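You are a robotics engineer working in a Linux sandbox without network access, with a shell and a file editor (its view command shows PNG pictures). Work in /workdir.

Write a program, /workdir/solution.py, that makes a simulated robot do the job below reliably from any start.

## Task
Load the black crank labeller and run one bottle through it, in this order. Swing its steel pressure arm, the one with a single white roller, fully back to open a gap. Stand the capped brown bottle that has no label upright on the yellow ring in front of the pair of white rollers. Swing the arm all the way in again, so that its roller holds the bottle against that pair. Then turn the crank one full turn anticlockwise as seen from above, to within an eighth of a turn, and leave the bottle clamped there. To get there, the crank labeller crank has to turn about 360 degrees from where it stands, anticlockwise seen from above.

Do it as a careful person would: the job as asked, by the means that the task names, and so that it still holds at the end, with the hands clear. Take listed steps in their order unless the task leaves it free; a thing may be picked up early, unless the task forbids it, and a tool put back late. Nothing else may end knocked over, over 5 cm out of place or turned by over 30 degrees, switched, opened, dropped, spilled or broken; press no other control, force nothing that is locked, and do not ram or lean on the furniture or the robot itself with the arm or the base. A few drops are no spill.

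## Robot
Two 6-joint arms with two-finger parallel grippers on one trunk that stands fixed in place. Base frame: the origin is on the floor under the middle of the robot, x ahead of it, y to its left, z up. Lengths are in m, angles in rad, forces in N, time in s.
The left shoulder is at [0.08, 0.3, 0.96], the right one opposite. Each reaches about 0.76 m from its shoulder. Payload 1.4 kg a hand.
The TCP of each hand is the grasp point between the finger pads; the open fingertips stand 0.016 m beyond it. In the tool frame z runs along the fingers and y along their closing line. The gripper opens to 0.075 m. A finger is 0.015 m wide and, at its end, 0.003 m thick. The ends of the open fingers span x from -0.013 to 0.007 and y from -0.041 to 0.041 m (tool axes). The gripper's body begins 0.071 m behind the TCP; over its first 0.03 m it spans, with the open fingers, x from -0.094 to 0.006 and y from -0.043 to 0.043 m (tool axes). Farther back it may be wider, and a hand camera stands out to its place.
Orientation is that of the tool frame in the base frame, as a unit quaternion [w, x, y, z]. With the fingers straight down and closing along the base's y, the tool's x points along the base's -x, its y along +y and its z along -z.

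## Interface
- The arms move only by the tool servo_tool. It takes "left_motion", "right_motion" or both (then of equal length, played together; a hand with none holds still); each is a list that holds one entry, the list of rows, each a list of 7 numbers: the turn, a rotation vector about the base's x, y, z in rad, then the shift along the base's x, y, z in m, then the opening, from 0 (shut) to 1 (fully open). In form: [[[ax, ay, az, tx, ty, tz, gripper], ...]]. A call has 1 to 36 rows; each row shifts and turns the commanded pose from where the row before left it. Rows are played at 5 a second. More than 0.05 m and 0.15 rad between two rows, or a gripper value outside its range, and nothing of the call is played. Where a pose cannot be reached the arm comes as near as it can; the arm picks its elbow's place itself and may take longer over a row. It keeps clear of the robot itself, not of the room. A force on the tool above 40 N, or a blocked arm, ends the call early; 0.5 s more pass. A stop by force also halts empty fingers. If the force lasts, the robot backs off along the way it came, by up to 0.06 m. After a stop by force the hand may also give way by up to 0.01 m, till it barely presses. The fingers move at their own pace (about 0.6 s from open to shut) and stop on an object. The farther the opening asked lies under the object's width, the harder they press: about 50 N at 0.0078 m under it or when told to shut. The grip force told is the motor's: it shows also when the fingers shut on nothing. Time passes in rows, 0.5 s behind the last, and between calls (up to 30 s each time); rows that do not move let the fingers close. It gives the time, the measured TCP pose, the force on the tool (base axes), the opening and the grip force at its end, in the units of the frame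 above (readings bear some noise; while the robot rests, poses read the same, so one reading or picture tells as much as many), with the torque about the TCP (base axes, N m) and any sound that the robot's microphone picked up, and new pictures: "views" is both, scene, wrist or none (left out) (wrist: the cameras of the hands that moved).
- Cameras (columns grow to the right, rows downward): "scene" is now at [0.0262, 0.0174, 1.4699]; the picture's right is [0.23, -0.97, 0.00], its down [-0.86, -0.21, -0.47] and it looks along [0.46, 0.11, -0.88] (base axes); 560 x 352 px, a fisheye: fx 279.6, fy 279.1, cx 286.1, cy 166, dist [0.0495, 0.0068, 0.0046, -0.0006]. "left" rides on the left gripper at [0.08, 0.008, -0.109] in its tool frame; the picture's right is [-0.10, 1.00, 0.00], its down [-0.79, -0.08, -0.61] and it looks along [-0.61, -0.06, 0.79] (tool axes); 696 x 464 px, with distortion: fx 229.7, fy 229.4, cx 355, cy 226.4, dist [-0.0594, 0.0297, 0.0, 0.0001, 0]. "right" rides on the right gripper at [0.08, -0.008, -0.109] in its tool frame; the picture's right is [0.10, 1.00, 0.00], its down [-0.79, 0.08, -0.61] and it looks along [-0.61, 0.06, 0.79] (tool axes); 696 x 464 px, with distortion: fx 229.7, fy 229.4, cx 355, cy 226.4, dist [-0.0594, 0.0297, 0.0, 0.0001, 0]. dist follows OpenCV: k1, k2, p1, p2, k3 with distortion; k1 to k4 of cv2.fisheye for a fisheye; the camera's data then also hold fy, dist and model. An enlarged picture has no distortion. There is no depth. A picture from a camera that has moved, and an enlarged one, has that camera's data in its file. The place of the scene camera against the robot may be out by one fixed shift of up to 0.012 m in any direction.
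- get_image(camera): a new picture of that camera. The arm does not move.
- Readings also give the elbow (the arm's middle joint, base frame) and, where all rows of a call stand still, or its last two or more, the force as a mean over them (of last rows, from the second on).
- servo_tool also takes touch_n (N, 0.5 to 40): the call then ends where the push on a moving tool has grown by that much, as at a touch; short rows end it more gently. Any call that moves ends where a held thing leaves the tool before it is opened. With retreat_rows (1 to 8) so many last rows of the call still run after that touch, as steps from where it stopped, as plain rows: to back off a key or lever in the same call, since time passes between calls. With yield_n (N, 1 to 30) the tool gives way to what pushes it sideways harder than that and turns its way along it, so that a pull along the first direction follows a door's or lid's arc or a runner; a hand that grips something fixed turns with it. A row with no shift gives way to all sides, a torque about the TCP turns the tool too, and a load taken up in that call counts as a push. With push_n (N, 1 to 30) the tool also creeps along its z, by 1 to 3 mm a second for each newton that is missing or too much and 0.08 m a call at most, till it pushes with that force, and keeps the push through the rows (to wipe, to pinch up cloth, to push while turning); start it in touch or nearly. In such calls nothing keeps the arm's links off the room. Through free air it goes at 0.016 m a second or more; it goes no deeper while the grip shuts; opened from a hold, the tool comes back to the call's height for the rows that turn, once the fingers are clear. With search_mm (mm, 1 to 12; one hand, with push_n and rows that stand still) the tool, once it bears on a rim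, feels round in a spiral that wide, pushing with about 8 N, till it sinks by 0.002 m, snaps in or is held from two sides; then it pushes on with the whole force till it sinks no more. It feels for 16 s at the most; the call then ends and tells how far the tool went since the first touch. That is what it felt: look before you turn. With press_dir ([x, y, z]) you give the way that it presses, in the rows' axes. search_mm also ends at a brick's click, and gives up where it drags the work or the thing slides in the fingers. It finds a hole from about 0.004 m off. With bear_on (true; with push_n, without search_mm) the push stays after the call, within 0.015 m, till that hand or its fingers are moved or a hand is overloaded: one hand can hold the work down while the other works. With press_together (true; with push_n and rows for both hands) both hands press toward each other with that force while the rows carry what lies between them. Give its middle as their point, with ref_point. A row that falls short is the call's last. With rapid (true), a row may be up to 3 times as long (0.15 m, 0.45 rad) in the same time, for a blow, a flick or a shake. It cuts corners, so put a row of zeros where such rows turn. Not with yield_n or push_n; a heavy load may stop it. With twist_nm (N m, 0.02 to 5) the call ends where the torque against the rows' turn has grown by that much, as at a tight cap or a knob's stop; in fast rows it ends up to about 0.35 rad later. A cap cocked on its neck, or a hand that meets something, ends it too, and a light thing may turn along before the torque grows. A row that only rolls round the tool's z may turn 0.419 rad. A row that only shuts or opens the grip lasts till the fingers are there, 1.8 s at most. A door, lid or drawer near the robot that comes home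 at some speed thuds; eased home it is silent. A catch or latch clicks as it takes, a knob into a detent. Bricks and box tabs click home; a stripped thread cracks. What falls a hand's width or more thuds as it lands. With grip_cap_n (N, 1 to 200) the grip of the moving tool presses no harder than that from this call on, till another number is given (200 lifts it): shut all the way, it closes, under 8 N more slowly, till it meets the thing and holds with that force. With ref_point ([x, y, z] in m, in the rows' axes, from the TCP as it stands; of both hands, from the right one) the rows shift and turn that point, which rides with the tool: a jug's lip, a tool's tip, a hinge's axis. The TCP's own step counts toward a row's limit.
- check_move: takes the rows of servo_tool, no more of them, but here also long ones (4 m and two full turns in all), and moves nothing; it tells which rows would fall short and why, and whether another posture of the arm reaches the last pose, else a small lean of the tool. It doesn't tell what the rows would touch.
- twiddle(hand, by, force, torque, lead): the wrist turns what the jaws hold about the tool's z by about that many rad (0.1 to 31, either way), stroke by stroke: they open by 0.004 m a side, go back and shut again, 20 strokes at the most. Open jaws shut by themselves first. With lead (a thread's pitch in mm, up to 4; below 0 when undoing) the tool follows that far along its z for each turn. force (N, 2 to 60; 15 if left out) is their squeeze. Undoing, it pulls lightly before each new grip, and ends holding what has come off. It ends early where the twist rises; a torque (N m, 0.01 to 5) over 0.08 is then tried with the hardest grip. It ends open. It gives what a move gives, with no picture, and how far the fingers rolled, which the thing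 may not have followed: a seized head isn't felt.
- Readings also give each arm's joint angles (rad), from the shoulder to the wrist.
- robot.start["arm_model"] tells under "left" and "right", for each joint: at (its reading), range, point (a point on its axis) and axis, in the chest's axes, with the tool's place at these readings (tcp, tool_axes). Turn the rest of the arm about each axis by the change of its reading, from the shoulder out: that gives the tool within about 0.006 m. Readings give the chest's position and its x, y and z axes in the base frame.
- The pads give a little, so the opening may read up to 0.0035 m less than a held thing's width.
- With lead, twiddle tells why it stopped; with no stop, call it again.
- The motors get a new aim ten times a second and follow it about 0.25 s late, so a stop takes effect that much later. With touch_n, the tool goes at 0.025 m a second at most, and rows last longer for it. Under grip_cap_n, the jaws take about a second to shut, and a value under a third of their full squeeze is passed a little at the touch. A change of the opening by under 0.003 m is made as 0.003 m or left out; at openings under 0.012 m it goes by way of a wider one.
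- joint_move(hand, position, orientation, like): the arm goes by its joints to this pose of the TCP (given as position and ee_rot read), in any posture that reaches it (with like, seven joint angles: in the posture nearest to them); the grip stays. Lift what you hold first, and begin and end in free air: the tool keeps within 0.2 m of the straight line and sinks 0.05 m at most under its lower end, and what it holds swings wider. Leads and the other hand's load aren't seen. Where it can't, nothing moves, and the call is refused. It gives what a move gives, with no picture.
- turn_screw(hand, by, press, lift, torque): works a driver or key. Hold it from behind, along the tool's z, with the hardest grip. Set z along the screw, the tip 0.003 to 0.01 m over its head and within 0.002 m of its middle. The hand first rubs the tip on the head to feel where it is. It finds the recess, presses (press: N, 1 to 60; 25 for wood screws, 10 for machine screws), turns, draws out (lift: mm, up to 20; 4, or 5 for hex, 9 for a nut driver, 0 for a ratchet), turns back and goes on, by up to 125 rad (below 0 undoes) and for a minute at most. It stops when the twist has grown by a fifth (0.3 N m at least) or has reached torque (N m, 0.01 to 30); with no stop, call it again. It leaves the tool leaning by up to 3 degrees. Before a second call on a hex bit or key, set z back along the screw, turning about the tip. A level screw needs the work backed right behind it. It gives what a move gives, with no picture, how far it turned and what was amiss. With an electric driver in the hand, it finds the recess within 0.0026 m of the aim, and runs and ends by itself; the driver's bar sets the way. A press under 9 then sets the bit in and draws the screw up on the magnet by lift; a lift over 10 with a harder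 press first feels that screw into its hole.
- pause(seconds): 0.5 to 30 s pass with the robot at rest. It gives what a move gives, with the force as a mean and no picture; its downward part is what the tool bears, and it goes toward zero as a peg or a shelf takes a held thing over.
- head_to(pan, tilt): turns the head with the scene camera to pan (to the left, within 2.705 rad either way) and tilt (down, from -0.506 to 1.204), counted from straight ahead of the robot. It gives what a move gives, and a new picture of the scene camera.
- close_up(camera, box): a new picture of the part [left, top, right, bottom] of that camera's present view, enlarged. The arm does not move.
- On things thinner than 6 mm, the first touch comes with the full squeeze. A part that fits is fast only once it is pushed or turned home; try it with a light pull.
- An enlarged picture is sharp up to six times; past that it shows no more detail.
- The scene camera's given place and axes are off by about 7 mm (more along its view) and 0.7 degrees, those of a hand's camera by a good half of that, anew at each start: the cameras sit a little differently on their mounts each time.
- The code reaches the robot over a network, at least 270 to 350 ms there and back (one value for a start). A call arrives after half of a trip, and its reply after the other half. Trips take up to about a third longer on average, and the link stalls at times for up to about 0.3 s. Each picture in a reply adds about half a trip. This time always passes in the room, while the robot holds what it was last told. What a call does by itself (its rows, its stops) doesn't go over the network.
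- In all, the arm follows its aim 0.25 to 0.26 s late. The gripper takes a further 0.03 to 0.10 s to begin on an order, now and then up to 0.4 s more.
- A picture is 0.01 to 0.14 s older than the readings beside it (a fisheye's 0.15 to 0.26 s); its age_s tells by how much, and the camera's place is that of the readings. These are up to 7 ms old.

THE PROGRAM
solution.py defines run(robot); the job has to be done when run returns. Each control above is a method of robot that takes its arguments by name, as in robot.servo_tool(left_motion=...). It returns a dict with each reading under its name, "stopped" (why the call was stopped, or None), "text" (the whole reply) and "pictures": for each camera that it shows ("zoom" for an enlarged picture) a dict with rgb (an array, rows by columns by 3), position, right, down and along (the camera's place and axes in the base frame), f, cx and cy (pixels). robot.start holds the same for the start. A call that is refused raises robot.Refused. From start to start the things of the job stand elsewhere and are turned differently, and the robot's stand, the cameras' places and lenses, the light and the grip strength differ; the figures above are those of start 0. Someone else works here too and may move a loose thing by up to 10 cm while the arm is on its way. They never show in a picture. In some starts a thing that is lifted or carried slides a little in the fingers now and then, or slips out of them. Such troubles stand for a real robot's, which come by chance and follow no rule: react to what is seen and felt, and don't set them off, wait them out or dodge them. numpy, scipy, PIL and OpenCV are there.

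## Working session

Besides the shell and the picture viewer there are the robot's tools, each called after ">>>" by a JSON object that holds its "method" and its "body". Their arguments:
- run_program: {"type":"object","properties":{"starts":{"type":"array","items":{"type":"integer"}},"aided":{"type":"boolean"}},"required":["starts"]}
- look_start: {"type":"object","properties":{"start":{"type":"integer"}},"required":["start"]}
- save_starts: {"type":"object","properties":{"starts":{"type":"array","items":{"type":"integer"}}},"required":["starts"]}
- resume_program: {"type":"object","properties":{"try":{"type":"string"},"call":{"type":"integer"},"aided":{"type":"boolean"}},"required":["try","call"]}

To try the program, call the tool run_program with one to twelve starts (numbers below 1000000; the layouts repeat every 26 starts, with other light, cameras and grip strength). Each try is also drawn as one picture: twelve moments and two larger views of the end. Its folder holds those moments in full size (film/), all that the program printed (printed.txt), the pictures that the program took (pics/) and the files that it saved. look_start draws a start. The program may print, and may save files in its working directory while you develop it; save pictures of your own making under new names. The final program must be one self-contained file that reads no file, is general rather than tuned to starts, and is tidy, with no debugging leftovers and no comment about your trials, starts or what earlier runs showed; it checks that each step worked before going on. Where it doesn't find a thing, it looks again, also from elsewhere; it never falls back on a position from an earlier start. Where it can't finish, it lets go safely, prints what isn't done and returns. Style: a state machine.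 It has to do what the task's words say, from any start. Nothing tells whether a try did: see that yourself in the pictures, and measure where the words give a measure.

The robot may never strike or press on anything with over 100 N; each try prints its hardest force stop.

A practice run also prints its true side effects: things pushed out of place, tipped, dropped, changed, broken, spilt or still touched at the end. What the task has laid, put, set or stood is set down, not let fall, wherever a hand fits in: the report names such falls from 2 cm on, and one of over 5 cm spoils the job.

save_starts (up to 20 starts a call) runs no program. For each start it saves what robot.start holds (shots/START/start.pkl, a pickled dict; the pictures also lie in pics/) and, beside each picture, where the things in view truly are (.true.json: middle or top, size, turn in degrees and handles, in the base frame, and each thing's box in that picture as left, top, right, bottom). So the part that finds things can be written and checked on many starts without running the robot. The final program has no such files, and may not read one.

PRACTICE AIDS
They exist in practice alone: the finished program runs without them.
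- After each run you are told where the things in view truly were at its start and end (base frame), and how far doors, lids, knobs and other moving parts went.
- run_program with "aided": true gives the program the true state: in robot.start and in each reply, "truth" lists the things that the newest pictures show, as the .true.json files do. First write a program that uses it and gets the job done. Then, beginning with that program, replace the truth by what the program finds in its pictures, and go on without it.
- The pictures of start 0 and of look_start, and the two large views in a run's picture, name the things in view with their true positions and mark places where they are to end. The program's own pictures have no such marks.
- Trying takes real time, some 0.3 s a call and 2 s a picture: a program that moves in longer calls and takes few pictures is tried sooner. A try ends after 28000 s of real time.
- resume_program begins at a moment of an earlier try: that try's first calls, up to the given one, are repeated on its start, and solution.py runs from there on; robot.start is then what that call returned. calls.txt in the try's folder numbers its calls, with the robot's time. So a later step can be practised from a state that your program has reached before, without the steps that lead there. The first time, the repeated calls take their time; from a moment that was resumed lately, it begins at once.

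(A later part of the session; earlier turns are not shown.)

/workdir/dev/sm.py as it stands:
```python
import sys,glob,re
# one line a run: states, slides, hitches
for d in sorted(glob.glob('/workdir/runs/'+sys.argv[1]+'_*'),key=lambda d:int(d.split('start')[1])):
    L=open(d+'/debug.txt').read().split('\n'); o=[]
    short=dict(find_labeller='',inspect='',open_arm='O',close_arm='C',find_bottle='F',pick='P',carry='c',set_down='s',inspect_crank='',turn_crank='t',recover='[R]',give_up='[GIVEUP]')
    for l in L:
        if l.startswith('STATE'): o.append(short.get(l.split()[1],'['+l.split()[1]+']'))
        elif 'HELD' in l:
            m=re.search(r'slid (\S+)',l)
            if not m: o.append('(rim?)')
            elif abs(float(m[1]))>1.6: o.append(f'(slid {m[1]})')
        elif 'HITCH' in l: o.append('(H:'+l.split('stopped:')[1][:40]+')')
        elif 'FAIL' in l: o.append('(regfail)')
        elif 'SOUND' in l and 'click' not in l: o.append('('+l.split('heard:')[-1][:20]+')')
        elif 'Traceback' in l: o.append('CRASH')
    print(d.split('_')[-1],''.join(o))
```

>>> {"method": "run_program", "body": {"starts": [4,6,8,9,10,11,12,13,18,25], "aided": true}}

```text
start 4: the program ran to its end; ended at 323 s after 153 calls; force stops 0; side effects: none; picture: runs/016_start4/film.png
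truly, at the start (base frame, m): crank labeller pressure arm middle [0.571, 0.133, 0.965], turned to 50.0 degrees (shut 0.0, open 50.0); unlabelled full bottle middle [0.385, -0.187, 0.945], turned -99.0 degrees; labeller cradle top [0.62, 0.11, 0.93], turned -90.0 degrees; crank labeller crank middle [0.66, -0.093, 1.067], turned to 0.0 degrees (shut 0.0, open 360.0); open amber bottle middle [0.388, 0.38, 0.945], turned 0.0 degrees; bottle cap middle [0.385, -0.187, 0.986], turned -99.0 degrees; bottle cap middle [0.4, -0.75, 0.986], turned 0.0 degrees; ginger syrup bottle middle [0.4, -0.75, 0.945], turned 0.0 degrees; crank labeller pressure roller middle [0.598, 0.11, 0.97], turned to -0.0 degrees (shut 0.0, open 360.0); unshrunk neck band middle [0.49, -0.69, 0.912], turned 0.0 degrees; open amber bottle middle [0.388, 0.65, 0.945], turned 0.0 degrees; crank labeller left drive roller middle [0.648, 0.13, 0.958], turned to 0.0 degrees (shut 0.0, open 360.0); unshrunk neck band middle [0.539, -0.697, 0.912], turned 0.0 degrees; bottle cap middle [0.4, -0.83, 0.986], turned 0.0 degrees; unshrunk neck band middle [0.498, -0.754, 0.912], turned 0.0 degrees; crank labeller right drive roller middle [0.648, 0.09, 0.958], turned to 0.0 degrees (shut 0.0, open 360.0)
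truly, at the end (base frame, m): crank labeller pressure arm middle [0.566, 0.133, 0.965], turned to 47.6 degrees (shut 0.0, open 50.0); unlabelled full bottle middle [0.624, 0.11, 0.976], turned 10.0 degrees; labeller cradle top [0.62, 0.11, 0.93], turned -90.0 degrees; crank labeller crank middle [0.656, -0.092, 1.067], turned to 354.0 degrees (shut 0.0, open 360.0); open amber bottle middle [0.388, 0.38, 0.945], turned 0.0 degrees; shrink oven door middle [0.658, -0.405, 1.039], turned to 0.0 degrees (shut 0.0, open 120.0); crank labeller pressure roller middle [0.594, 0.111, 0.97], turned to 517.9 degrees (shut 0.0, open 360.0); bottle cap middle [0.624, 0.11, 1.016], turned 10.0 degrees; shrink oven heat dial middle [0.658, -0.575, 1.078], turned to 0.0 degrees (shut 0.0, open 120.0); crank labeller left drive roller middle [0.648, 0.13, 0.958], turned to 476.6 degrees (shut 0.0, open 360.0); open amber bottle middle [0.388, 0.65, 0.945], turned 0.0 degrees; shrink oven run button middle [0.667, -0.555, 1.0], slid to -0.0 (shut 0.0, open 0.004); crank labeller right drive roller middle [0.648, 0.09, 0.958], turned to 476.4 degrees (shut 0.0, open 360.0); air rinser power switch middle [0.717, 0.465, 1.03], turned to 0.0 degrees (shut 0.0, open 90.0); bottle cap middle [0.4, -0.75, 0.986], turned 0.0 degrees; unshrunk neck band middle [0.49, -0.69, 0.912], turned 0.0 degrees
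truly, parts that move: crank labeller pressure arm turns from 0 (shut) to 50 (open) degrees: 50 at the start, -0 to 50 on the way, 47.6 at the end; crank labeller crank turns from 0 (shut) to 360 (open) degrees: 0 at the start, 0 to 354 on the way, 354 at the end; crank labeller pressure roller turns from 0 (shut) to 360 (open) degrees: -0 at the start, -0 to 518 on the way, 517.9 at the end; crank labeller left drive roller turns from 0 (shut) to 360 (open) degrees: 0 at the start, -1.7 to 476.6 on the way, 476.6 at the end; crank labeller right drive roller turns from 0 (shut) to 360 (open) degrees: 0 at the start, -5.5 to 476.4 on the way, 476.4 at the end; crank labeller label reel turns from 0 (shut) to 360 (open) degrees: 0 at the start, 0 to 104.3 on the way, 104.3 at the end; air rinser power switch turns from 0 (shut) to 90 (open) degrees: 0 at the start, 0 to 0 on the way, 0 at the end; air rinser rinse button slides from 0 (shut) to 4 (open) mm: -0 at the start, -0 to -0 on the way, -0 at the end
Done: the bottle is clamped and the crank turned.

start 6: the program ran to its end; ended at 346 s after 165 calls; force stops 0; side effects: none; picture: runs/016_start6/film.png
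truly, at the start (base frame, m): crank labeller pressure arm middle [0.571, 0.183, 0.965], turned to 50.0 degrees (shut 0.0, open 50.0); unlabelled full bottle middle [0.402, -0.108, 0.945], turned -89.0 degrees; labeller cradle top [0.62, 0.16, 0.93], turned -90.0 degrees; crank labeller crank middle [0.66, -0.043, 1.067], turned to 0.0 degrees (shut 0.0, open 360.0); open amber bottle middle [0.419, 0.43, 0.945], turned 0.0 degrees; bottle cap middle [0.4, -0.7, 0.986], turned 0.0 degrees; ginger syrup bottle middle [0.4, -0.7, 0.945], turned 0.0 degrees; crank labeller pressure roller middle [0.598, 0.16, 0.97], turned to -0.0 degrees (shut 0.0, open 360.0); unshrunk neck band middle [0.49, -0.64, 0.912], turned 0.0 degrees; bottle cap middle [0.4, -0.78, 0.986], turned 0.0 degrees; crank labeller left drive roller middle [0.648, 0.18, 0.958], turned to 0.0 degrees (shut 0.0, open 360.0); mint syrup bottle middle [0.4, -0.78, 0.945], turned 0.0 degrees; unshrunk neck band middle [0.539, -0.647, 0.912], turned 0.0 degrees; unshrunk neck band middle [0.498, -0.704, 0.912], turned 0.0 degrees; crank labeller right drive roller middle [0.648, 0.14, 0.958], turned to 0.0 degrees (shut 0.0, open 360.0); bottle cap middle [0.402, -0.108, 0.986], turned -89.0 degrees
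truly, at the end (base frame, m): crank labeller pressure arm middle [0.566, 0.183, 0.965], turned to 47.4 degrees (shut 0.0, open 50.0); unlabelled full bottle middle [0.624, 0.16, 0.976], turned 5.0 degrees; labeller cradle top [0.62, 0.16, 0.93], turned -90.0 degrees; crank labeller crank middle [0.657, -0.042, 1.067], turned to 355.7 degrees (shut 0.0, open 360.0); open amber bottle middle [0.419, 0.43, 0.945], turned 0.0 degrees; shrink oven door middle [0.658, -0.355, 1.039], turned to 0.0 degrees (shut 0.0, open 120.0); crank labeller pressure roller middle [0.594, 0.161, 0.97], turned to 518.4 degrees (shut 0.0, open 360.0); bottle cap middle [0.624, 0.16, 1.016], turned 5.0 degrees; crank labeller left drive roller middle [0.648, 0.18, 0.958], turned to 478.7 degrees (shut 0.0, open 360.0); shrink oven heat dial middle [0.658, -0.525, 1.078], turned to -0.0 degrees (shut 0.0, open 120.0); open amber bottle middle [0.419, 0.7, 0.945], turned 0.0 degrees; crank labeller right drive roller middle [0.648, 0.14, 0.958], turned to 478.0 degrees (shut 0.0, open 360.0); shrink oven run button middle [0.667, -0.505, 1.0], slid to -0.0 (shut 0.0, open 0.004); air rinser power switch middle [0.717, 0.515, 1.03], turned to 0.0 degrees (shut 0.0, open 90.0); bottle cap middle [0.4, -0.7, 0.986], turned 0.0 degrees; air rinser rinse button middle [0.727, 0.515, 0.96], slid to -0.0 (shut 0.0, open 0.004)
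truly, parts that move: crank labeller pressure arm turns from 0 (shut) to 50 (open) degrees: 50 at the start, -0 to 50 on the way, 47.4 at the end; crank labeller crank turns from 0 (shut) to 360 (open) degrees: 0 at the start, -0.1 to 355.7 on the way, 355.7 at the end; crank labeller pressure roller turns from 0 (shut) to 360 (open) degrees: -0 at the start, -0.3 to 519.1 on the way, 518.4 at the end; crank labeller left drive roller turns from 0 (shut) to 360 (open) degrees: 0 at the start, -1.6 to 478.7 on the way, 478.7 at the end; crank labeller right drive roller turns from 0 (shut) to 360 (open) degrees: 0 at the start, -1.7 to 478 on the way, 478 at the end; crank labeller label reel turns from 0 (shut) to 360 (open) degrees: 0 at the start, 0 to 105.7 on the way, 105.7 at the end; air rinser power switch turns from 0 (shut) to 90 (open) degrees: 0 at the start, 0 to 0 on the way, 0 at the end; air rinser rinse button slides from 0 (shut) to 4 (open) mm: -0 at the start, -0 to -0 on the way, -0 at the end
Done: the bottle is clamped and the crank turned.

start 8: the program ran to its end; ended at 358 s after 169 calls; force stops 0; side effects: none; picture: runs/016_start8/film.png
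truly, at the start (base frame, m): crank labeller pressure arm middle [0.571, 0.183, 0.965], turned to 50.0 degrees (shut 0.0, open 50.0); unlabelled full bottle middle [0.408, -0.139, 0.945], turned -67.0 degrees; labeller cradle top [0.62, 0.16, 0.93], turned -90.0 degrees; crank labeller crank middle [0.66, -0.043, 1.067], turned to 0.0 degrees (shut 0.0, open 360.0); open amber bottle middle [0.39, 0.43, 0.945], turned 0.0 degrees; bottle cap middle [0.4, -0.7, 0.986], turned 0.0 degrees; ginger syrup bottle middle [0.4, -0.7, 0.945], turned 0.0 degrees; crank labeller pressure roller middle [0.598, 0.16, 0.97], turned to -0.0 degrees (shut 0.0, open 360.0); unshrunk neck band middle [0.49, -0.64, 0.912], turned 0.0 degrees; bottle cap middle [0.4, -0.78, 0.986], turned 0.0 degrees; mint syrup bottle middle [0.4, -0.78, 0.945], turned 0.0 degrees; bottle cap middle [0.408, -0.139, 0.986], turned -67.0 degrees; crank labeller left drive roller middle [0.648, 0.18, 0.958], turned to 0.0 degrees (shut 0.0, open 360.0); unshrunk neck band middle [0.539, -0.647, 0.912], turned 0.0 degrees; unshrunk neck band middle [0.498, -0.704, 0.912], turned 0.0 degrees; crank labeller right drive roller middle [0.648, 0.14, 0.958], turned to 0.0 degrees (shut 0.0, open 360.0)
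truly, at the end (base frame, m): crank labeller pressure arm middle [0.566, 0.183, 0.965], turned to 47.5 degrees (shut 0.0, open 50.0); unlabelled full bottle middle [0.624, 0.16, 0.976], turned 12.0 degrees; labeller cradle top [0.62, 0.16, 0.93], turned -90.0 degrees; crank labeller crank middle [0.658, -0.042, 1.067], turned to 356.2 degrees (shut 0.0, open 360.0); open amber bottle middle [0.39, 0.43, 0.945], turned 0.0 degrees; shrink oven door middle [0.658, -0.355, 1.039], turned to 0.0 degrees (shut 0.0, open 120.0); crank labeller pressure roller middle [0.594, 0.161, 0.97], turned to 560.6 degrees (shut 0.0, open 360.0); bottle cap middle [0.624, 0.16, 1.016], turned 12.0 degrees; crank labeller left drive roller middle [0.648, 0.18, 0.958], turned to 482.4 degrees (shut 0.0, open 360.0); shrink oven heat dial middle [0.658, -0.525, 1.078], turned to -0.0 degrees (shut 0.0, open 120.0); open amber bottle middle [0.39, 0.7, 0.945], turned 0.0 degrees; crank labeller right drive roller middle [0.648, 0.14, 0.958], turned to 481.5 degrees (shut 0.0, open 360.0); shrink oven run button middle [0.667, -0.505, 1.0], slid to -0.0 (shut 0.0, open 0.004); air rinser power switch middle [0.717, 0.515, 1.03], turned to 0.0 degrees (shut 0.0, open 90.0); bottle cap middle [0.4, -0.7, 0.986], turned 0.0 degrees; unshrunk neck band middle [0.49, -0.64, 0.912], turned 0.0 degrees
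truly, parts that move: crank labeller pressure arm turns from 0 (shut) to 50 (open) degrees: 50 at the start, -0 to 50 on the way, 47.5 at the end; crank labeller crank turns from 0 (shut) to 360 (open) degrees: 0 at the start, 0 to 356.2 on the way, 356.2 at the end; crank labeller pressure roller turns from 0 (shut) to 360 (open) degrees: -0 at the start, -0 to 560.6 on the way, 560.6 at the end; crank labeller left drive roller turns from 0 (shut) to 360 (open) degrees: 0 at the start, 0 to 482.5 on the way, 482.4 at the end; crank labeller right drive roller turns from 0 (shut) to 360 (open) degrees: 0 at the start, 0 to 481.5 on the way, 481.5 at the end; crank labeller label reel turns from 0 (shut) to 360 (open) degrees: 0 at the start, 0 to 105.6 on the way, 105.6 at the end; air rinser power switch turns from 0 (shut) to 90 (open) degrees: 0 at the start, 0 to 0 on the way, 0 at the end; air rinser rinse button slides from 0 (shut) to 4 (open) mm: -0 at the start, -0 to -0 on the way, -0 at the end
Done: the bottle is clamped and the crank turned.

start 9: the program ran to its end; ended at 350 s after 172 calls; force stops 0; side effects: none; picture: runs/016_start9/film.png
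truly, at the start (base frame, m): crank labeller pressure arm middle [0.571, 0.183, 0.965], turned to 50.0 degrees (shut 0.0, open 50.0); unlabelled full bottle middle [0.395, -0.137, 0.945], turned 31.0 degrees; labeller cradle top [0.62, 0.16, 0.93], turned -90.0 degrees; crank labeller crank middle [0.66, -0.043, 1.067], turned to 0.0 degrees (shut 0.0, open 360.0); open amber bottle middle [0.4, 0.449, 0.945], turned 0.0 degrees; bottle cap middle [0.4, -0.7, 0.986], turned 0.0 degrees; ginger syrup bottle middle [0.4, -0.7, 0.945], turned 0.0 degrees; crank labeller pressure roller middle [0.598, 0.16, 0.97], turned to -0.0 degrees (shut 0.0, open 360.0); unshrunk neck band middle [0.49, -0.64, 0.912], turned 0.0 degrees; bottle cap middle [0.4, -0.78, 0.986], turned 0.0 degrees; bottle cap middle [0.395, -0.137, 0.986], turned 31.0 degrees; mint syrup bottle middle [0.4, -0.78, 0.945], turned 0.0 degrees; crank labeller left drive roller middle [0.648, 0.18, 0.958], turned to 0.0 degrees (shut 0.0, open 360.0); unshrunk neck band middle [0.539, -0.647, 0.912], turned 0.0 degrees; unshrunk neck band middle [0.498, -0.704, 0.912], turned 0.0 degrees; crank labeller right drive roller middle [0.648, 0.14, 0.958], turned to 0.0 degrees (shut 0.0, open 360.0)
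truly, at the end (base frame, m): crank labeller pressure arm middle [0.565, 0.183, 0.965], turned to 47.3 degrees (shut 0.0, open 50.0); unlabelled full bottle middle [0.624, 0.16, 0.975], turned 109.0 degrees; labeller cradle top [0.62, 0.16, 0.93], turned -90.0 degrees; crank labeller crank middle [0.658, -0.043, 1.067], turned to 357.3 degrees (shut 0.0, open 360.0); open amber bottle middle [0.4, 0.449, 0.945], turned 0.0 degrees; shrink oven door middle [0.658, -0.355, 1.039], turned to 0.0 degrees (shut 0.0, open 120.0); crank labeller pressure roller middle [0.594, 0.161, 0.97], turned to 542.6 degrees (shut 0.0, open 360.0); bottle cap middle [0.624, 0.16, 1.016], turned 109.0 degrees; crank labeller left drive roller middle [0.648, 0.18, 0.958], turned to 481.4 degrees (shut 0.0, open 360.0); shrink oven heat dial middle [0.658, -0.525, 1.078], turned to -0.0 degrees (shut 0.0, open 120.0); shrink oven run button middle [0.667, -0.505, 1.0], slid to -0.0 (shut 0.0, open 0.004); crank labeller right drive roller middle [0.648, 0.14, 0.958], turned to 480.9 degrees (shut 0.0, open 360.0); air rinser power switch middle [0.717, 0.515, 1.03], turned to 0.0 degrees (shut 0.0, open 90.0); open amber bottle middle [0.4, 0.719, 0.945], turned 0.0 degrees; bottle cap middle [0.4, -0.7, 0.986], turned 0.0 degrees; unshrunk neck band middle [0.49, -0.64, 0.912], turned 0.0 degrees
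truly, parts that move: crank labeller pressure arm turns from 0 (shut) to 50 (open) degrees: 50 at the start, -0 to 50 on the way, 47.3 at the end; crank labeller crank turns from 0 (shut) to 360 (open) degrees: 0 at the start, 0 to 357.3 on the way, 357.3 at the end; crank labeller pressure roller turns from 0 (shut) to 360 (open) degrees: -0 at the start, -0 to 542.6 on the way, 542.6 at the end; crank labeller left drive roller turns from 0 (shut) to 360 (open) degrees: 0 at the start, -2.5 to 481.4 on the way, 481.4 at the end; crank labeller right drive roller turns from 0 (shut) to 360 (open) degrees: 0 at the start, -4.6 to 480.9 on the way, 480.9 at the end; crank labeller label reel turns from 0 (shut) to 360 (open) degrees: 0 at the start, 0 to 105.9 on the way, 105.9 at the end; air rinser power switch turns from 0 (shut) to 90 (open) degrees: 0 at the start, 0 to 0 on the way, 0 at the end; air rinser rinse button slides from 0 (shut) to 4 (open) mm: -0 at the start, -0 to -0 on the way, -0 at the end
Done: the bottle is clamped and the crank turned.

start 10: the program ran to its end; ended at 338 s after 159 calls; force stops 0; side effects: none; picture: runs/016_start10/film.png
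truly, at the start (base frame, m): crank labeller pressure arm middle [0.571, 0.183, 0.965], turned to 50.0 degrees (shut 0.0, open 50.0); unlabelled full bottle middle [0.414, -0.109, 0.945], turned 105.0 degrees; labeller cradle top [0.62, 0.16, 0.93], turned -90.0 degrees; crank labeller crank middle [0.66, -0.043, 1.067], turned to 0.0 degrees (shut 0.0, open 360.0); open amber bottle middle [0.4, 0.43, 0.945], turned 0.0 degrees; bottle cap middle [0.4, -0.7, 0.986], turned 0.0 degrees; ginger syrup bottle middle [0.4, -0.7, 0.945], turned 0.0 degrees; crank labeller pressure roller middle [0.598, 0.16, 0.97], turned to -0.0 degrees (shut 0.0, open 360.0); unshrunk neck band middle [0.49, -0.64, 0.912], turned 0.0 degrees; bottle cap middle [0.4, -0.78, 0.986], turned 0.0 degrees; crank labeller left drive roller middle [0.648, 0.18, 0.958], turned to 0.0 degrees (shut 0.0, open 360.0); mint syrup bottle middle [0.4, -0.78, 0.945], turned 0.0 degrees; unshrunk neck band middle [0.539, -0.647, 0.912], turned 0.0 degrees; unshrunk neck band middle [0.498, -0.704, 0.912], turned 0.0 degrees; crank labeller right drive roller middle [0.648, 0.14, 0.958], turned to 0.0 degrees (shut 0.0, open 360.0); bottle cap middle [0.414, -0.109, 0.986], turned 105.0 degrees
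truly, at the end (base frame, m): crank labeller pressure arm middle [0.566, 0.183, 0.965], turned to 47.6 degrees (shut 0.0, open 50.0); unlabelled full bottle middle [0.624, 0.16, 0.976], turned -170.0 degrees; labeller cradle top [0.62, 0.16, 0.93], turned -90.0 degrees; crank labeller crank middle [0.66, -0.043, 1.067], turned to 359.3 degrees (shut 0.0, open 360.0); open amber bottle middle [0.4, 0.43, 0.945], turned 0.0 degrees; shrink oven door middle [0.658, -0.355, 1.039], turned to 0.0 degrees (shut 0.0, open 120.0); crank labeller pressure roller middle [0.594, 0.161, 0.97], turned to 534.9 degrees (shut 0.0, open 360.0); bottle cap middle [0.624, 0.16, 1.016], turned -170.0 degrees; crank labeller left drive roller middle [0.648, 0.18, 0.958], turned to 487.5 degrees (shut 0.0, open 360.0); shrink oven heat dial middle [0.658, -0.525, 1.078], turned to -0.0 degrees (shut 0.0, open 120.0); open amber bottle middle [0.4, 0.7, 0.945], turned 0.0 degrees; crank labeller right drive roller middle [0.648, 0.14, 0.958], turned to 486.7 degrees (shut 0.0, open 360.0); shrink oven run button middle [0.667, -0.505, 1.0], slid to -0.0 (shut 0.0, open 0.004); air rinser power switch middle [0.717, 0.515, 1.03], turned to 0.0 degrees (shut 0.0, open 90.0); bottle cap middle [0.4, -0.7, 0.986], turned 0.0 degrees; unshrunk neck band middle [0.49, -0.64, 0.912], turned 0.0 degrees
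truly, parts that move: crank labeller pressure arm turns from 0 (shut) to 50 (open) degrees: 50 at the start, -0 to 50 on the way, 47.6 at the end; crank labeller crank turns from 0 (shut) to 360 (open) degrees: 0 at the start, 0 to 359.3 on the way, 359.3 at the end; crank labeller pressure roller turns from 0 (shut) to 360 (open) degrees: -0 at the start, -0 to 534.9 on the way, 534.9 at the end; crank labeller left drive roller turns from 0 (shut) to 360 (open) degrees: 0 at the start, 0 to 488 on the way, 487.5 at the end; crank labeller right drive roller turns from 0 (shut) to 360 (open) degrees: 0 at the start, -3.7 to 486.7 on the way, 486.7 at the end; crank labeller label reel turns from 0 (shut) to 360 (open) degrees: 0 at the start, 0 to 105.2 on the way, 105.2 at the end; air rinser power switch turns from 0 (shut) to 90 (open) degrees: 0 at the start, 0 to 0 on the way, 0 at the end; air rinser rinse button slides from 0 (shut) to 4 (open) mm: -0 at the start, -0 to -0 on the way, -0 at the end
Done: the bottle is clamped and the crank turned.

start 11: the program ran to its end; ended at 348 s after 166 calls; force stops 0; side effects: none; picture: runs/016_start11/film.png
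truly, at the start (base frame, m): crank labeller pressure arm middle [0.571, 0.183, 0.965], turned to 50.0 degrees (shut 0.0, open 50.0); unlabelled full bottle middle [0.391, -0.126, 0.945], turned 46.0 degrees; labeller cradle top [0.62, 0.16, 0.93], turned -90.0 degrees; crank labeller crank middle [0.66, -0.043, 1.067], turned to 0.0 degrees (shut 0.0, open 360.0); open amber bottle middle [0.4, 0.43, 0.945], turned 0.0 degrees; bottle cap middle [0.4, -0.7, 0.986], turned 0.0 degrees; ginger syrup bottle middle [0.4, -0.7, 0.945], turned 0.0 degrees; crank labeller pressure roller middle [0.598, 0.16, 0.97], turned to -0.0 degrees (shut 0.0, open 360.0); unshrunk neck band middle [0.49, -0.64, 0.912], turned 0.0 degrees; bottle cap middle [0.4, -0.78, 0.986], turned 0.0 degrees; bottle cap middle [0.391, -0.126, 0.986], turned 46.0 degrees; crank labeller left drive roller middle [0.648, 0.18, 0.958], turned to 0.0 degrees (shut 0.0, open 360.0); mint syrup bottle middle [0.4, -0.78, 0.945], turned 0.0 degrees; unshrunk neck band middle [0.539, -0.647, 0.912], turned 0.0 degrees; unshrunk neck band middle [0.498, -0.704, 0.912], turned 0.0 degrees; crank labeller right drive roller middle [0.648, 0.14, 0.958], turned to 0.0 degrees (shut 0.0, open 360.0)
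truly, at the end (base frame, m): crank labeller pressure arm middle [0.566, 0.183, 0.965], turned to 47.5 degrees (shut 0.0, open 50.0); unlabelled full bottle middle [0.624, 0.16, 0.976], turned 140.0 degrees; labeller cradle top [0.62, 0.16, 0.93], turned -90.0 degrees; crank labeller crank middle [0.658, -0.042, 1.067], turned to 356.7 degrees (shut 0.0, open 360.0); open amber bottle middle [0.4, 0.43, 0.945], turned 0.0 degrees; shrink oven door middle [0.658, -0.355, 1.039], turned to 0.0 degrees (shut 0.0, open 120.0); crank labeller pressure roller middle [0.594, 0.161, 0.97], turned to 519.1 degrees (shut 0.0, open 360.0); bottle cap middle [0.624, 0.16, 1.016], turned 140.0 degrees; crank labeller left drive roller middle [0.648, 0.18, 0.958], turned to 480.1 degrees (shut 0.0, open 360.0); shrink oven heat dial middle [0.658, -0.525, 1.078], turned to -0.0 degrees (shut 0.0, open 120.0); open amber bottle middle [0.4, 0.7, 0.945], turned 0.0 degrees; shrink oven run button middle [0.667, -0.505, 1.0], slid to -0.0 (shut 0.0, open 0.004); crank labeller right drive roller middle [0.648, 0.14, 0.958], turned to 476.6 degrees (shut 0.0, open 360.0); air rinser power switch middle [0.717, 0.515, 1.03], turned to 0.0 degrees (shut 0.0, open 90.0); bottle cap middle [0.4, -0.7, 0.986], turned 0.0 degrees; unshrunk neck band middle [0.49, -0.64, 0.912], turned 0.0 degrees
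truly, parts that move: crank labeller pressure arm turns from 0 (shut) to 50 (open) degrees: 50 at the start, -0 to 50 on the way, 47.5 at the end; crank labeller crank turns from 0 (shut) to 360 (open) degrees: 0 at the start, 0 to 356.7 on the way, 356.7 at the end; crank labeller pressure roller turns from 0 (shut) to 360 (open) degrees: -0 at the start, -0 to 519.3 on the way, 519.1 at the end; crank labeller left drive roller turns from 0 (shut) to 360 (open) degrees: 0 at the start, -2.5 to 480.1 on the way, 480.1 at the end; crank labeller right drive roller turns from 0 (shut) to 360 (open) degrees: 0 at the start, -5.4 to 476.6 on the way, 476.6 at the end; crank labeller label reel turns from 0 (shut) to 360 (open) degrees: 0 at the start, 0 to 104.5 on the way, 104.5 at the end; air rinser power switch turns from 0 (shut) to 90 (open) degrees: 0 at the start, 0 to 0 on the way, 0 at the end; air rinser rinse button slides from 0 (shut) to 4 (open) mm: -0 at the start, -0 to -0 on the way, -0 at the end
Done: the bottle is clamped and the crank turned.

start 12: the program ran to its end; ended at 323 s after 152 calls; force stops 0; side effects: none; picture: runs/016_start12/film.png
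truly, at the start (base frame, m): crank labeller pressure arm middle [0.571, 0.183, 0.965], turned to 50.0 degrees (shut 0.0, open 50.0); unlabelled full bottle middle [0.409, -0.127, 0.945], turned 126.0 degrees; labeller cradle top [0.62, 0.16, 0.93], turned -90.0 degrees; crank labeller crank middle [0.66, -0.043, 1.067], turned to 0.0 degrees (shut 0.0, open 360.0); open amber bottle middle [0.4, 0.43, 0.945], turned 0.0 degrees; bottle cap middle [0.4, -0.7, 0.986], turned 0.0 degrees; ginger syrup bottle middle [0.4, -0.7, 0.945], turned 0.0 degrees; crank labeller pressure roller middle [0.598, 0.16, 0.97], turned to -0.0 degrees (shut 0.0, open 360.0); unshrunk neck band middle [0.49, -0.64, 0.912], turned 0.0 degrees; bottle cap middle [0.4, -0.78, 0.986], turned 0.0 degrees; mint syrup bottle middle [0.4, -0.78, 0.945], turned 0.0 degrees; crank labeller left drive roller middle [0.648, 0.18, 0.958], turned to 0.0 degrees (shut 0.0, open 360.0); unshrunk neck band middle [0.539, -0.647, 0.912], turned 0.0 degrees; unshrunk neck band middle [0.498, -0.704, 0.912], turned 0.0 degrees; bottle cap middle [0.409, -0.127, 0.986], turned 126.0 degrees; crank labeller right drive roller middle [0.648, 0.14, 0.958], turned to 0.0 degrees (shut 0.0, open 360.0)
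truly, at the end (base frame, m): crank labeller pressure arm middle [0.566, 0.183, 0.965], turned to 47.5 degrees (shut 0.0, open 50.0); unlabelled full bottle middle [0.624, 0.16, 0.976], turned -145.0 degrees; labeller cradle top [0.62, 0.16, 0.93], turned -90.0 degrees; crank labeller crank middle [0.658, -0.042, 1.067], turned to 356.4 degrees (shut 0.0, open 360.0); open amber bottle middle [0.4, 0.43, 0.945], turned 0.0 degrees; shrink oven door middle [0.658, -0.355, 1.039], turned to 0.0 degrees (shut 0.0, open 120.0); crank labeller pressure roller middle [0.594, 0.161, 0.97], turned to 515.9 degrees (shut 0.0, open 360.0); bottle cap middle [0.624, 0.16, 1.016], turned -145.0 degrees; crank labeller left drive roller middle [0.648, 0.18, 0.958], turned to 483.4 degrees (shut 0.0, open 360.0); shrink oven heat dial middle [0.658, -0.525, 1.078], turned to -0.0 degrees (shut 0.0, open 120.0); open amber bottle middle [0.4, 0.7, 0.945], turned 0.0 degrees; crank labeller right drive roller middle [0.648, 0.14, 0.958], turned to 482.6 degrees (shut 0.0, open 360.0); shrink oven run button middle [0.667, -0.505, 1.0], slid to -0.0 (shut 0.0, open 0.004); air rinser power switch middle [0.717, 0.515, 1.03], turned to 0.0 degrees (shut 0.0, open 90.0); bottle cap middle [0.4, -0.7, 0.986], turned 0.0 degrees; unshrunk neck band middle [0.49, -0.64, 0.912], turned 0.0 degrees
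truly, parts that move: crank labeller pressure arm turns from 0 (shut) to 50 (open) degrees: 50 at the start, -0 to 50 on the way, 47.5 at the end; crank labeller crank turns from 0 (shut) to 360 (open) degrees: 0 at the start, -0.1 to 356.4 on the way, 356.4 at the end; crank labeller pressure roller turns from 0 (shut) to 360 (open) degrees: -0 at the start, -23.9 to 515.9 on the way, 515.9 at the end; crank labeller left drive roller turns from 0 (shut) to 360 (open) degrees: 0 at the start, -1.6 to 486 on the way, 483.4 at the end; crank labeller right drive roller turns from 0 (shut) to 360 (open) degrees: 0 at the start, -5.1 to 485.4 on the way, 482.6 at the end; crank labeller label reel turns from 0 (shut) to 360 (open) degrees: 0 at the start, 0 to 105.9 on the way, 105.9 at the end; air rinser power switch turns from 0 (shut) to 90 (open) degrees: 0 at the start, 0 to 0 on the way, 0 at the end; air rinser rinse button slides from 0 (shut) to 4 (open) mm: -0 at the start, -0 to -0 on the way, -0 at the end
Done: the bottle is clamped and the crank turned.

start 13: the program ran to its end; ended at 354 s after 174 calls; force stops 0; side effects: none; picture: runs/016_start13/film.png
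truly, at the start (base frame, m): crank labeller pressure arm middle [0.571, 0.183, 0.965], turned to 50.0 degrees (shut 0.0, open 50.0); unlabelled full bottle middle [0.414, -0.133, 0.945], turned -42.0 degrees; labeller cradle top [0.62, 0.16, 0.93], turned -90.0 degrees; crank labeller crank middle [0.66, -0.043, 1.067], turned to 0.0 degrees (shut 0.0, open 360.0); open amber bottle middle [0.4, 0.449, 0.945], turned 0.0 degrees; bottle cap middle [0.4, -0.7, 0.986], turned 0.0 degrees; ginger syrup bottle middle [0.4, -0.7, 0.945], turned 0.0 degrees; unshrunk neck band middle [0.49, -0.64, 0.912], turned 0.0 degrees; crank labeller pressure roller middle [0.598, 0.16, 0.97], turned to -0.0 degrees (shut 0.0, open 360.0); bottle cap middle [0.4, -0.78, 0.986], turned 0.0 degrees; mint syrup bottle middle [0.4, -0.78, 0.945], turned 0.0 degrees; crank labeller left drive roller middle [0.648, 0.18, 0.958], turned to 0.0 degrees (shut 0.0, open 360.0); unshrunk neck band middle [0.498, -0.704, 0.912], turned 0.0 degrees; unshrunk neck band middle [0.539, -0.647, 0.912], turned 0.0 degrees; bottle cap middle [0.414, -0.133, 0.986], turned -42.0 degrees; crank labeller right drive roller middle [0.648, 0.14, 0.958], turned to 0.0 degrees (shut 0.0, open 360.0)
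truly, at the end (base frame, m): crank labeller pressure arm middle [0.566, 0.183, 0.965], turned to 47.6 degrees (shut 0.0, open 50.0); unlabelled full bottle middle [0.624, 0.16, 0.976], turned 57.0 degrees; labeller cradle top [0.62, 0.16, 0.93], turned -90.0 degrees; crank labeller crank middle [0.657, -0.042, 1.067], turned to 355.2 degrees (shut 0.0, open 360.0); open amber bottle middle [0.4, 0.449, 0.945], turned 0.0 degrees; shrink oven door middle [0.658, -0.355, 1.039], turned to 0.0 degrees (shut 0.0, open 120.0); crank labeller pressure roller middle [0.594, 0.161, 0.97], turned to 506.0 degrees (shut 0.0, open 360.0); bottle cap middle [0.624, 0.16, 1.016], turned 57.0 degrees; crank labeller left drive roller middle [0.648, 0.18, 0.958], turned to 481.0 degrees (shut 0.0, open 360.0); shrink oven heat dial middle [0.658, -0.525, 1.078], turned to -0.0 degrees (shut 0.0, open 120.0); crank labeller right drive roller middle [0.648, 0.14, 0.958], turned to 480.2 degrees (shut 0.0, open 360.0); shrink oven run button middle [0.667, -0.505, 1.0], slid to -0.0 (shut 0.0, open 0.004); air rinser power switch middle [0.717, 0.515, 1.03], turned to 0.0 degrees (shut 0.0, open 90.0); open amber bottle middle [0.4, 0.719, 0.945], turned 0.0 degrees; bottle cap middle [0.4, -0.7, 0.986], turned 0.0 degrees; unshrunk neck band middle [0.49, -0.64, 0.912], turned 0.0 degrees
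truly, parts that move: crank labeller pressure arm turns from 0 (shut) to 50 (open) degrees: 50 at the start, -0 to 50 on the way, 47.6 at the end; crank labeller crank turns from 0 (shut) to 360 (open) degrees: 0 at the start, 0 to 355.2 on the way, 355.2 at the end; crank labeller pressure roller turns from 0 (shut) to 360 (open) degrees: -0 at the start, -0 to 506.1 on the way, 506 at the end; crank labeller left drive roller turns from 0 (shut) to 360 (open) degrees: 0 at the start, -1.7 to 482 on the way, 481 at the end; crank labeller right drive roller turns from 0 (shut) to 360 (open) degrees: 0 at the start, -2.9 to 480.5 on the way, 480.2 at the end; crank labeller label reel turns from 0 (shut) to 360 (open) degrees: 0 at the start, 0 to 105.6 on the way, 105.6 at the end; air rinser power switch turns from 0 (shut) to 90 (open) degrees: 0 at the start, 0 to 0 on the way, 0 at the end; air rinser rinse button slides from 0 (shut) to 4 (open) mm: -0 at the start, -0 to -0 on the way, -0 at the end
Done: the bottle is clamped and the crank turned.

start 18: the program ran to its end; ended at 360 s after 165 calls; force stops 0; side effects: none; picture: runs/016_start18/film.png
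truly, at the start (base frame, m): crank labeller pressure arm middle [0.571, 0.133, 0.965], turned to 50.0 degrees (shut 0.0, open 50.0); unlabelled full bottle middle [0.416, -0.186, 0.945], turned -91.0 degrees; labeller cradle top [0.62, 0.11, 0.93], turned -90.0 degrees; crank labeller crank middle [0.66, -0.093, 1.067], turned to 0.0 degrees (shut 0.0, open 360.0); open amber bottle middle [0.42, 0.38, 0.945], turned 0.0 degrees; bottle cap middle [0.416, -0.186, 0.986], turned -91.0 degrees; bottle cap middle [0.4, -0.75, 0.986], turned 0.0 degrees; ginger syrup bottle middle [0.4, -0.75, 0.945], turned 0.0 degrees; crank labeller pressure roller middle [0.598, 0.11, 0.97], turned to -0.0 degrees (shut 0.0, open 360.0); unshrunk neck band middle [0.49, -0.69, 0.912], turned 0.0 degrees; open amber bottle middle [0.42, 0.65, 0.945], turned 0.0 degrees; crank labeller left drive roller middle [0.648, 0.13, 0.958], turned to 0.0 degrees (shut 0.0, open 360.0); unshrunk neck band middle [0.539, -0.697, 0.912], turned 0.0 degrees; crank labeller right drive roller middle [0.648, 0.09, 0.958], turned to 0.0 degrees (shut 0.0, open 360.0); bottle cap middle [0.4, -0.83, 0.986], turned 0.0 degrees; unshrunk neck band middle [0.498, -0.754, 0.912], turned 0.0 degrees
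truly, at the end (base frame, m): crank labeller pressure arm middle [0.566, 0.133, 0.965], turned to 47.6 degrees (shut 0.0, open 50.0); unlabelled full bottle middle [0.624, 0.11, 0.976], turned 10.0 degrees; labeller cradle top [0.62, 0.11, 0.93], turned -90.0 degrees; crank labeller crank middle [0.656, -0.092, 1.067], turned to 353.8 degrees (shut 0.0, open 360.0); open amber bottle middle [0.42, 0.38, 0.945], turned 0.0 degrees; shrink oven door middle [0.658, -0.405, 1.039], turned to 0.0 degrees (shut 0.0, open 120.0); crank labeller pressure roller middle [0.594, 0.111, 0.97], turned to 512.3 degrees (shut 0.0, open 360.0); bottle cap middle [0.624, 0.11, 1.016], turned 10.0 degrees; shrink oven heat dial middle [0.658, -0.575, 1.078], turned to 0.0 degrees (shut 0.0, open 120.0); crank labeller left drive roller middle [0.648, 0.13, 0.958], turned to 477.9 degrees (shut 0.0, open 360.0); open amber bottle middle [0.42, 0.65, 0.945], turned 0.0 degrees; shrink oven run button middle [0.667, -0.555, 1.0], slid to -0.0 (shut 0.0, open 0.004); crank labeller right drive roller middle [0.648, 0.09, 0.958], turned to 476.3 degrees (shut 0.0, open 360.0); air rinser power switch middle [0.717, 0.465, 1.03], turned to 0.0 degrees (shut 0.0, open 90.0); bottle cap middle [0.4, -0.75, 0.986], turned 0.0 degrees; unshrunk neck band middle [0.49, -0.69, 0.912], turned 0.0 degrees
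truly, parts that move: crank labeller pressure arm turns from 0 (shut) to 50 (open) degrees: 50 at the start, -0 to 50 on the way, 47.6 at the end; crank labeller crank turns from 0 (shut) to 360 (open) degrees: 0 at the start, 0 to 353.8 on the way, 353.8 at the end; crank labeller pressure roller turns from 0 (shut) to 360 (open) degrees: -0 at the start, -0 to 512.3 on the way, 512.3 at the end; crank labeller left drive roller turns from 0 (shut) to 360 (open) degrees: 0 at the start, -0.2 to 477.9 on the way, 477.9 at the end; crank labeller right drive roller turns from 0 (shut) to 360 (open) degrees: 0 at the start, -1 to 476.3 on the way, 476.3 at the end; crank labeller label reel turns from 0 (shut) to 360 (open) degrees: 0 at the start, 0 to 104.8 on the way, 104.8 at the end; air rinser power switch turns from 0 (shut) to 90 (open) degrees: 0 at the start, 0 to 0 on the way, 0 at the end; air rinser rinse button slides from 0 (shut) to 4 (open) mm: -0 at the start, -0 to -0 on the way, -0 at the end
Done: the bottle is clamped and the crank turned.

start 25: the program ran to its end; ended at 360 s after 176 calls; force stops 0; side effects: none; picture: runs/016_start25/film.png
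truly, at the start (base frame, m): crank labeller pressure arm middle [0.571, 0.133, 0.965], turned to 50.0 degrees (shut 0.0, open 50.0); unlabelled full bottle middle [0.396, -0.183, 0.945], turned 158.0 degrees; labeller cradle top [0.62, 0.11, 0.93], turned -90.0 degrees; crank labeller crank middle [0.66, -0.093, 1.067], turned to 0.0 degrees (shut 0.0, open 360.0); open amber bottle middle [0.4, 0.38, 0.945], turned 0.0 degrees; bottle cap middle [0.396, -0.183, 0.986], turned 158.0 degrees; bottle cap middle [0.4, -0.75, 0.986], turned 0.0 degrees; ginger syrup bottle middle [0.4, -0.75, 0.945], turned 0.0 degrees; crank labeller pressure roller middle [0.598, 0.11, 0.97], turned to -0.0 degrees (shut 0.0, open 360.0); open amber bottle middle [0.4, 0.65, 0.945], turned 0.0 degrees; crank labeller left drive roller middle [0.648, 0.13, 0.958], turned to 0.0 degrees (shut 0.0, open 360.0); unshrunk neck band middle [0.539, -0.697, 0.912], turned 0.0 degrees; bottle cap middle [0.4, -0.83, 0.986], turned 0.0 degrees; crank labeller right drive roller middle [0.648, 0.09, 0.958], turned to 0.0 degrees (shut 0.0, open 360.0); unshrunk neck band middle [0.498, -0.754, 0.912], turned 0.0 degrees; mint syrup bottle middle [0.4, -0.83, 0.945], turned 0.0 degrees
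truly, at the end (base frame, m): crank labeller pressure arm middle [0.566, 0.133, 0.965], turned to 47.6 degrees (shut 0.0, open 50.0); unlabelled full bottle middle [0.624, 0.11, 0.976], turned -102.0 degrees; labeller cradle top [0.62, 0.11, 0.93], turned -90.0 degrees; crank labeller crank middle [0.656, -0.092, 1.067], turned to 354.6 degrees (shut 0.0, open 360.0); open amber bottle middle [0.4, 0.38, 0.945], turned 0.0 degrees; shrink oven door middle [0.658, -0.405, 1.039], turned to 0.0 degrees (shut 0.0, open 120.0); crank labeller pressure roller middle [0.594, 0.111, 0.97], turned to 520.5 degrees (shut 0.0, open 360.0); bottle cap middle [0.624, 0.11, 1.016], turned -102.0 degrees; crank labeller left drive roller middle [0.648, 0.13, 0.958], turned to 479.3 degrees (shut 0.0, open 360.0); shrink oven heat dial middle [0.658, -0.575, 1.078], turned to -0.0 degrees (shut 0.0, open 120.0); open amber bottle middle [0.4, 0.65, 0.945], turned 0.0 degrees; shrink oven run button middle [0.667, -0.555, 1.0], slid to -0.0 (shut 0.0, open 0.004); air rinser power switch middle [0.717, 0.465, 1.03], turned to 0.0 degrees (shut 0.0, open 90.0); crank labeller right drive roller middle [0.648, 0.09, 0.958], turned to 477.2 degrees (shut 0.0, open 360.0); bottle cap middle [0.4, -0.75, 0.986], turned 0.0 degrees; unshrunk neck band middle [0.49, -0.69, 0.912], turned 0.0 degrees
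truly, parts that move: crank labeller pressure arm turns from 0 (shut) to 50 (open) degrees: 50 at the start, -0 to 50 on the way, 47.6 at the end; crank labeller crank turns from 0 (shut) to 360 (open) degrees: 0 at the start, -0.1 to 354.6 on the way, 354.6 at the end; crank labeller pressure roller turns from 0 (shut) to 360 (open) degrees: -0 at the start, -0 to 520.5 on the way, 520.5 at the end; crank labeller left drive roller turns from 0 (shut) to 360 (open) degrees: 0 at the start, -1.1 to 479.3 on the way, 479.3 at the end; crank labeller right drive roller turns from 0 (shut) to 360 (open) degrees: 0 at the start, -3.7 to 477.2 on the way, 477.2 at the end; crank labeller label reel turns from 0 (shut) to 360 (open) degrees: 0 at the start, 0 to 103.9 on the way, 103.9 at the end; air rinser power switch turns from 0 (shut) to 90 (open) degrees: 0 at the start, 0 to 0 on the way, 0 at the end; air rinser rinse button slides from 0 (shut) to 4 (open) mm: -0 at the start, -0 to -0 on the way, -0 at the end
Done: the bottle is clamped and the crank turned.
```

```bash
cd /workdir && python dev/sm.py 016; wc -l src/*.py
```

```text
start4 OFPcsCttttt
start6 OFPcsCtttttt
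start8 OFPcsCtttttt
start9 OFPcsCtttttt
start10 OFPcsCttttt
start11 OFPcsCtttttt
start12 OFPcsCttttt
start13 OFPcsCtttttt
start18 OFPcsCtttttt
start25 OFPcsCtttttt
   74 src/p1.py
  239 src/p2.py
   85 src/p3.py
   80 src/p4.py
  202 src/p5.py
  344 src/p6.py
 1024 total
```

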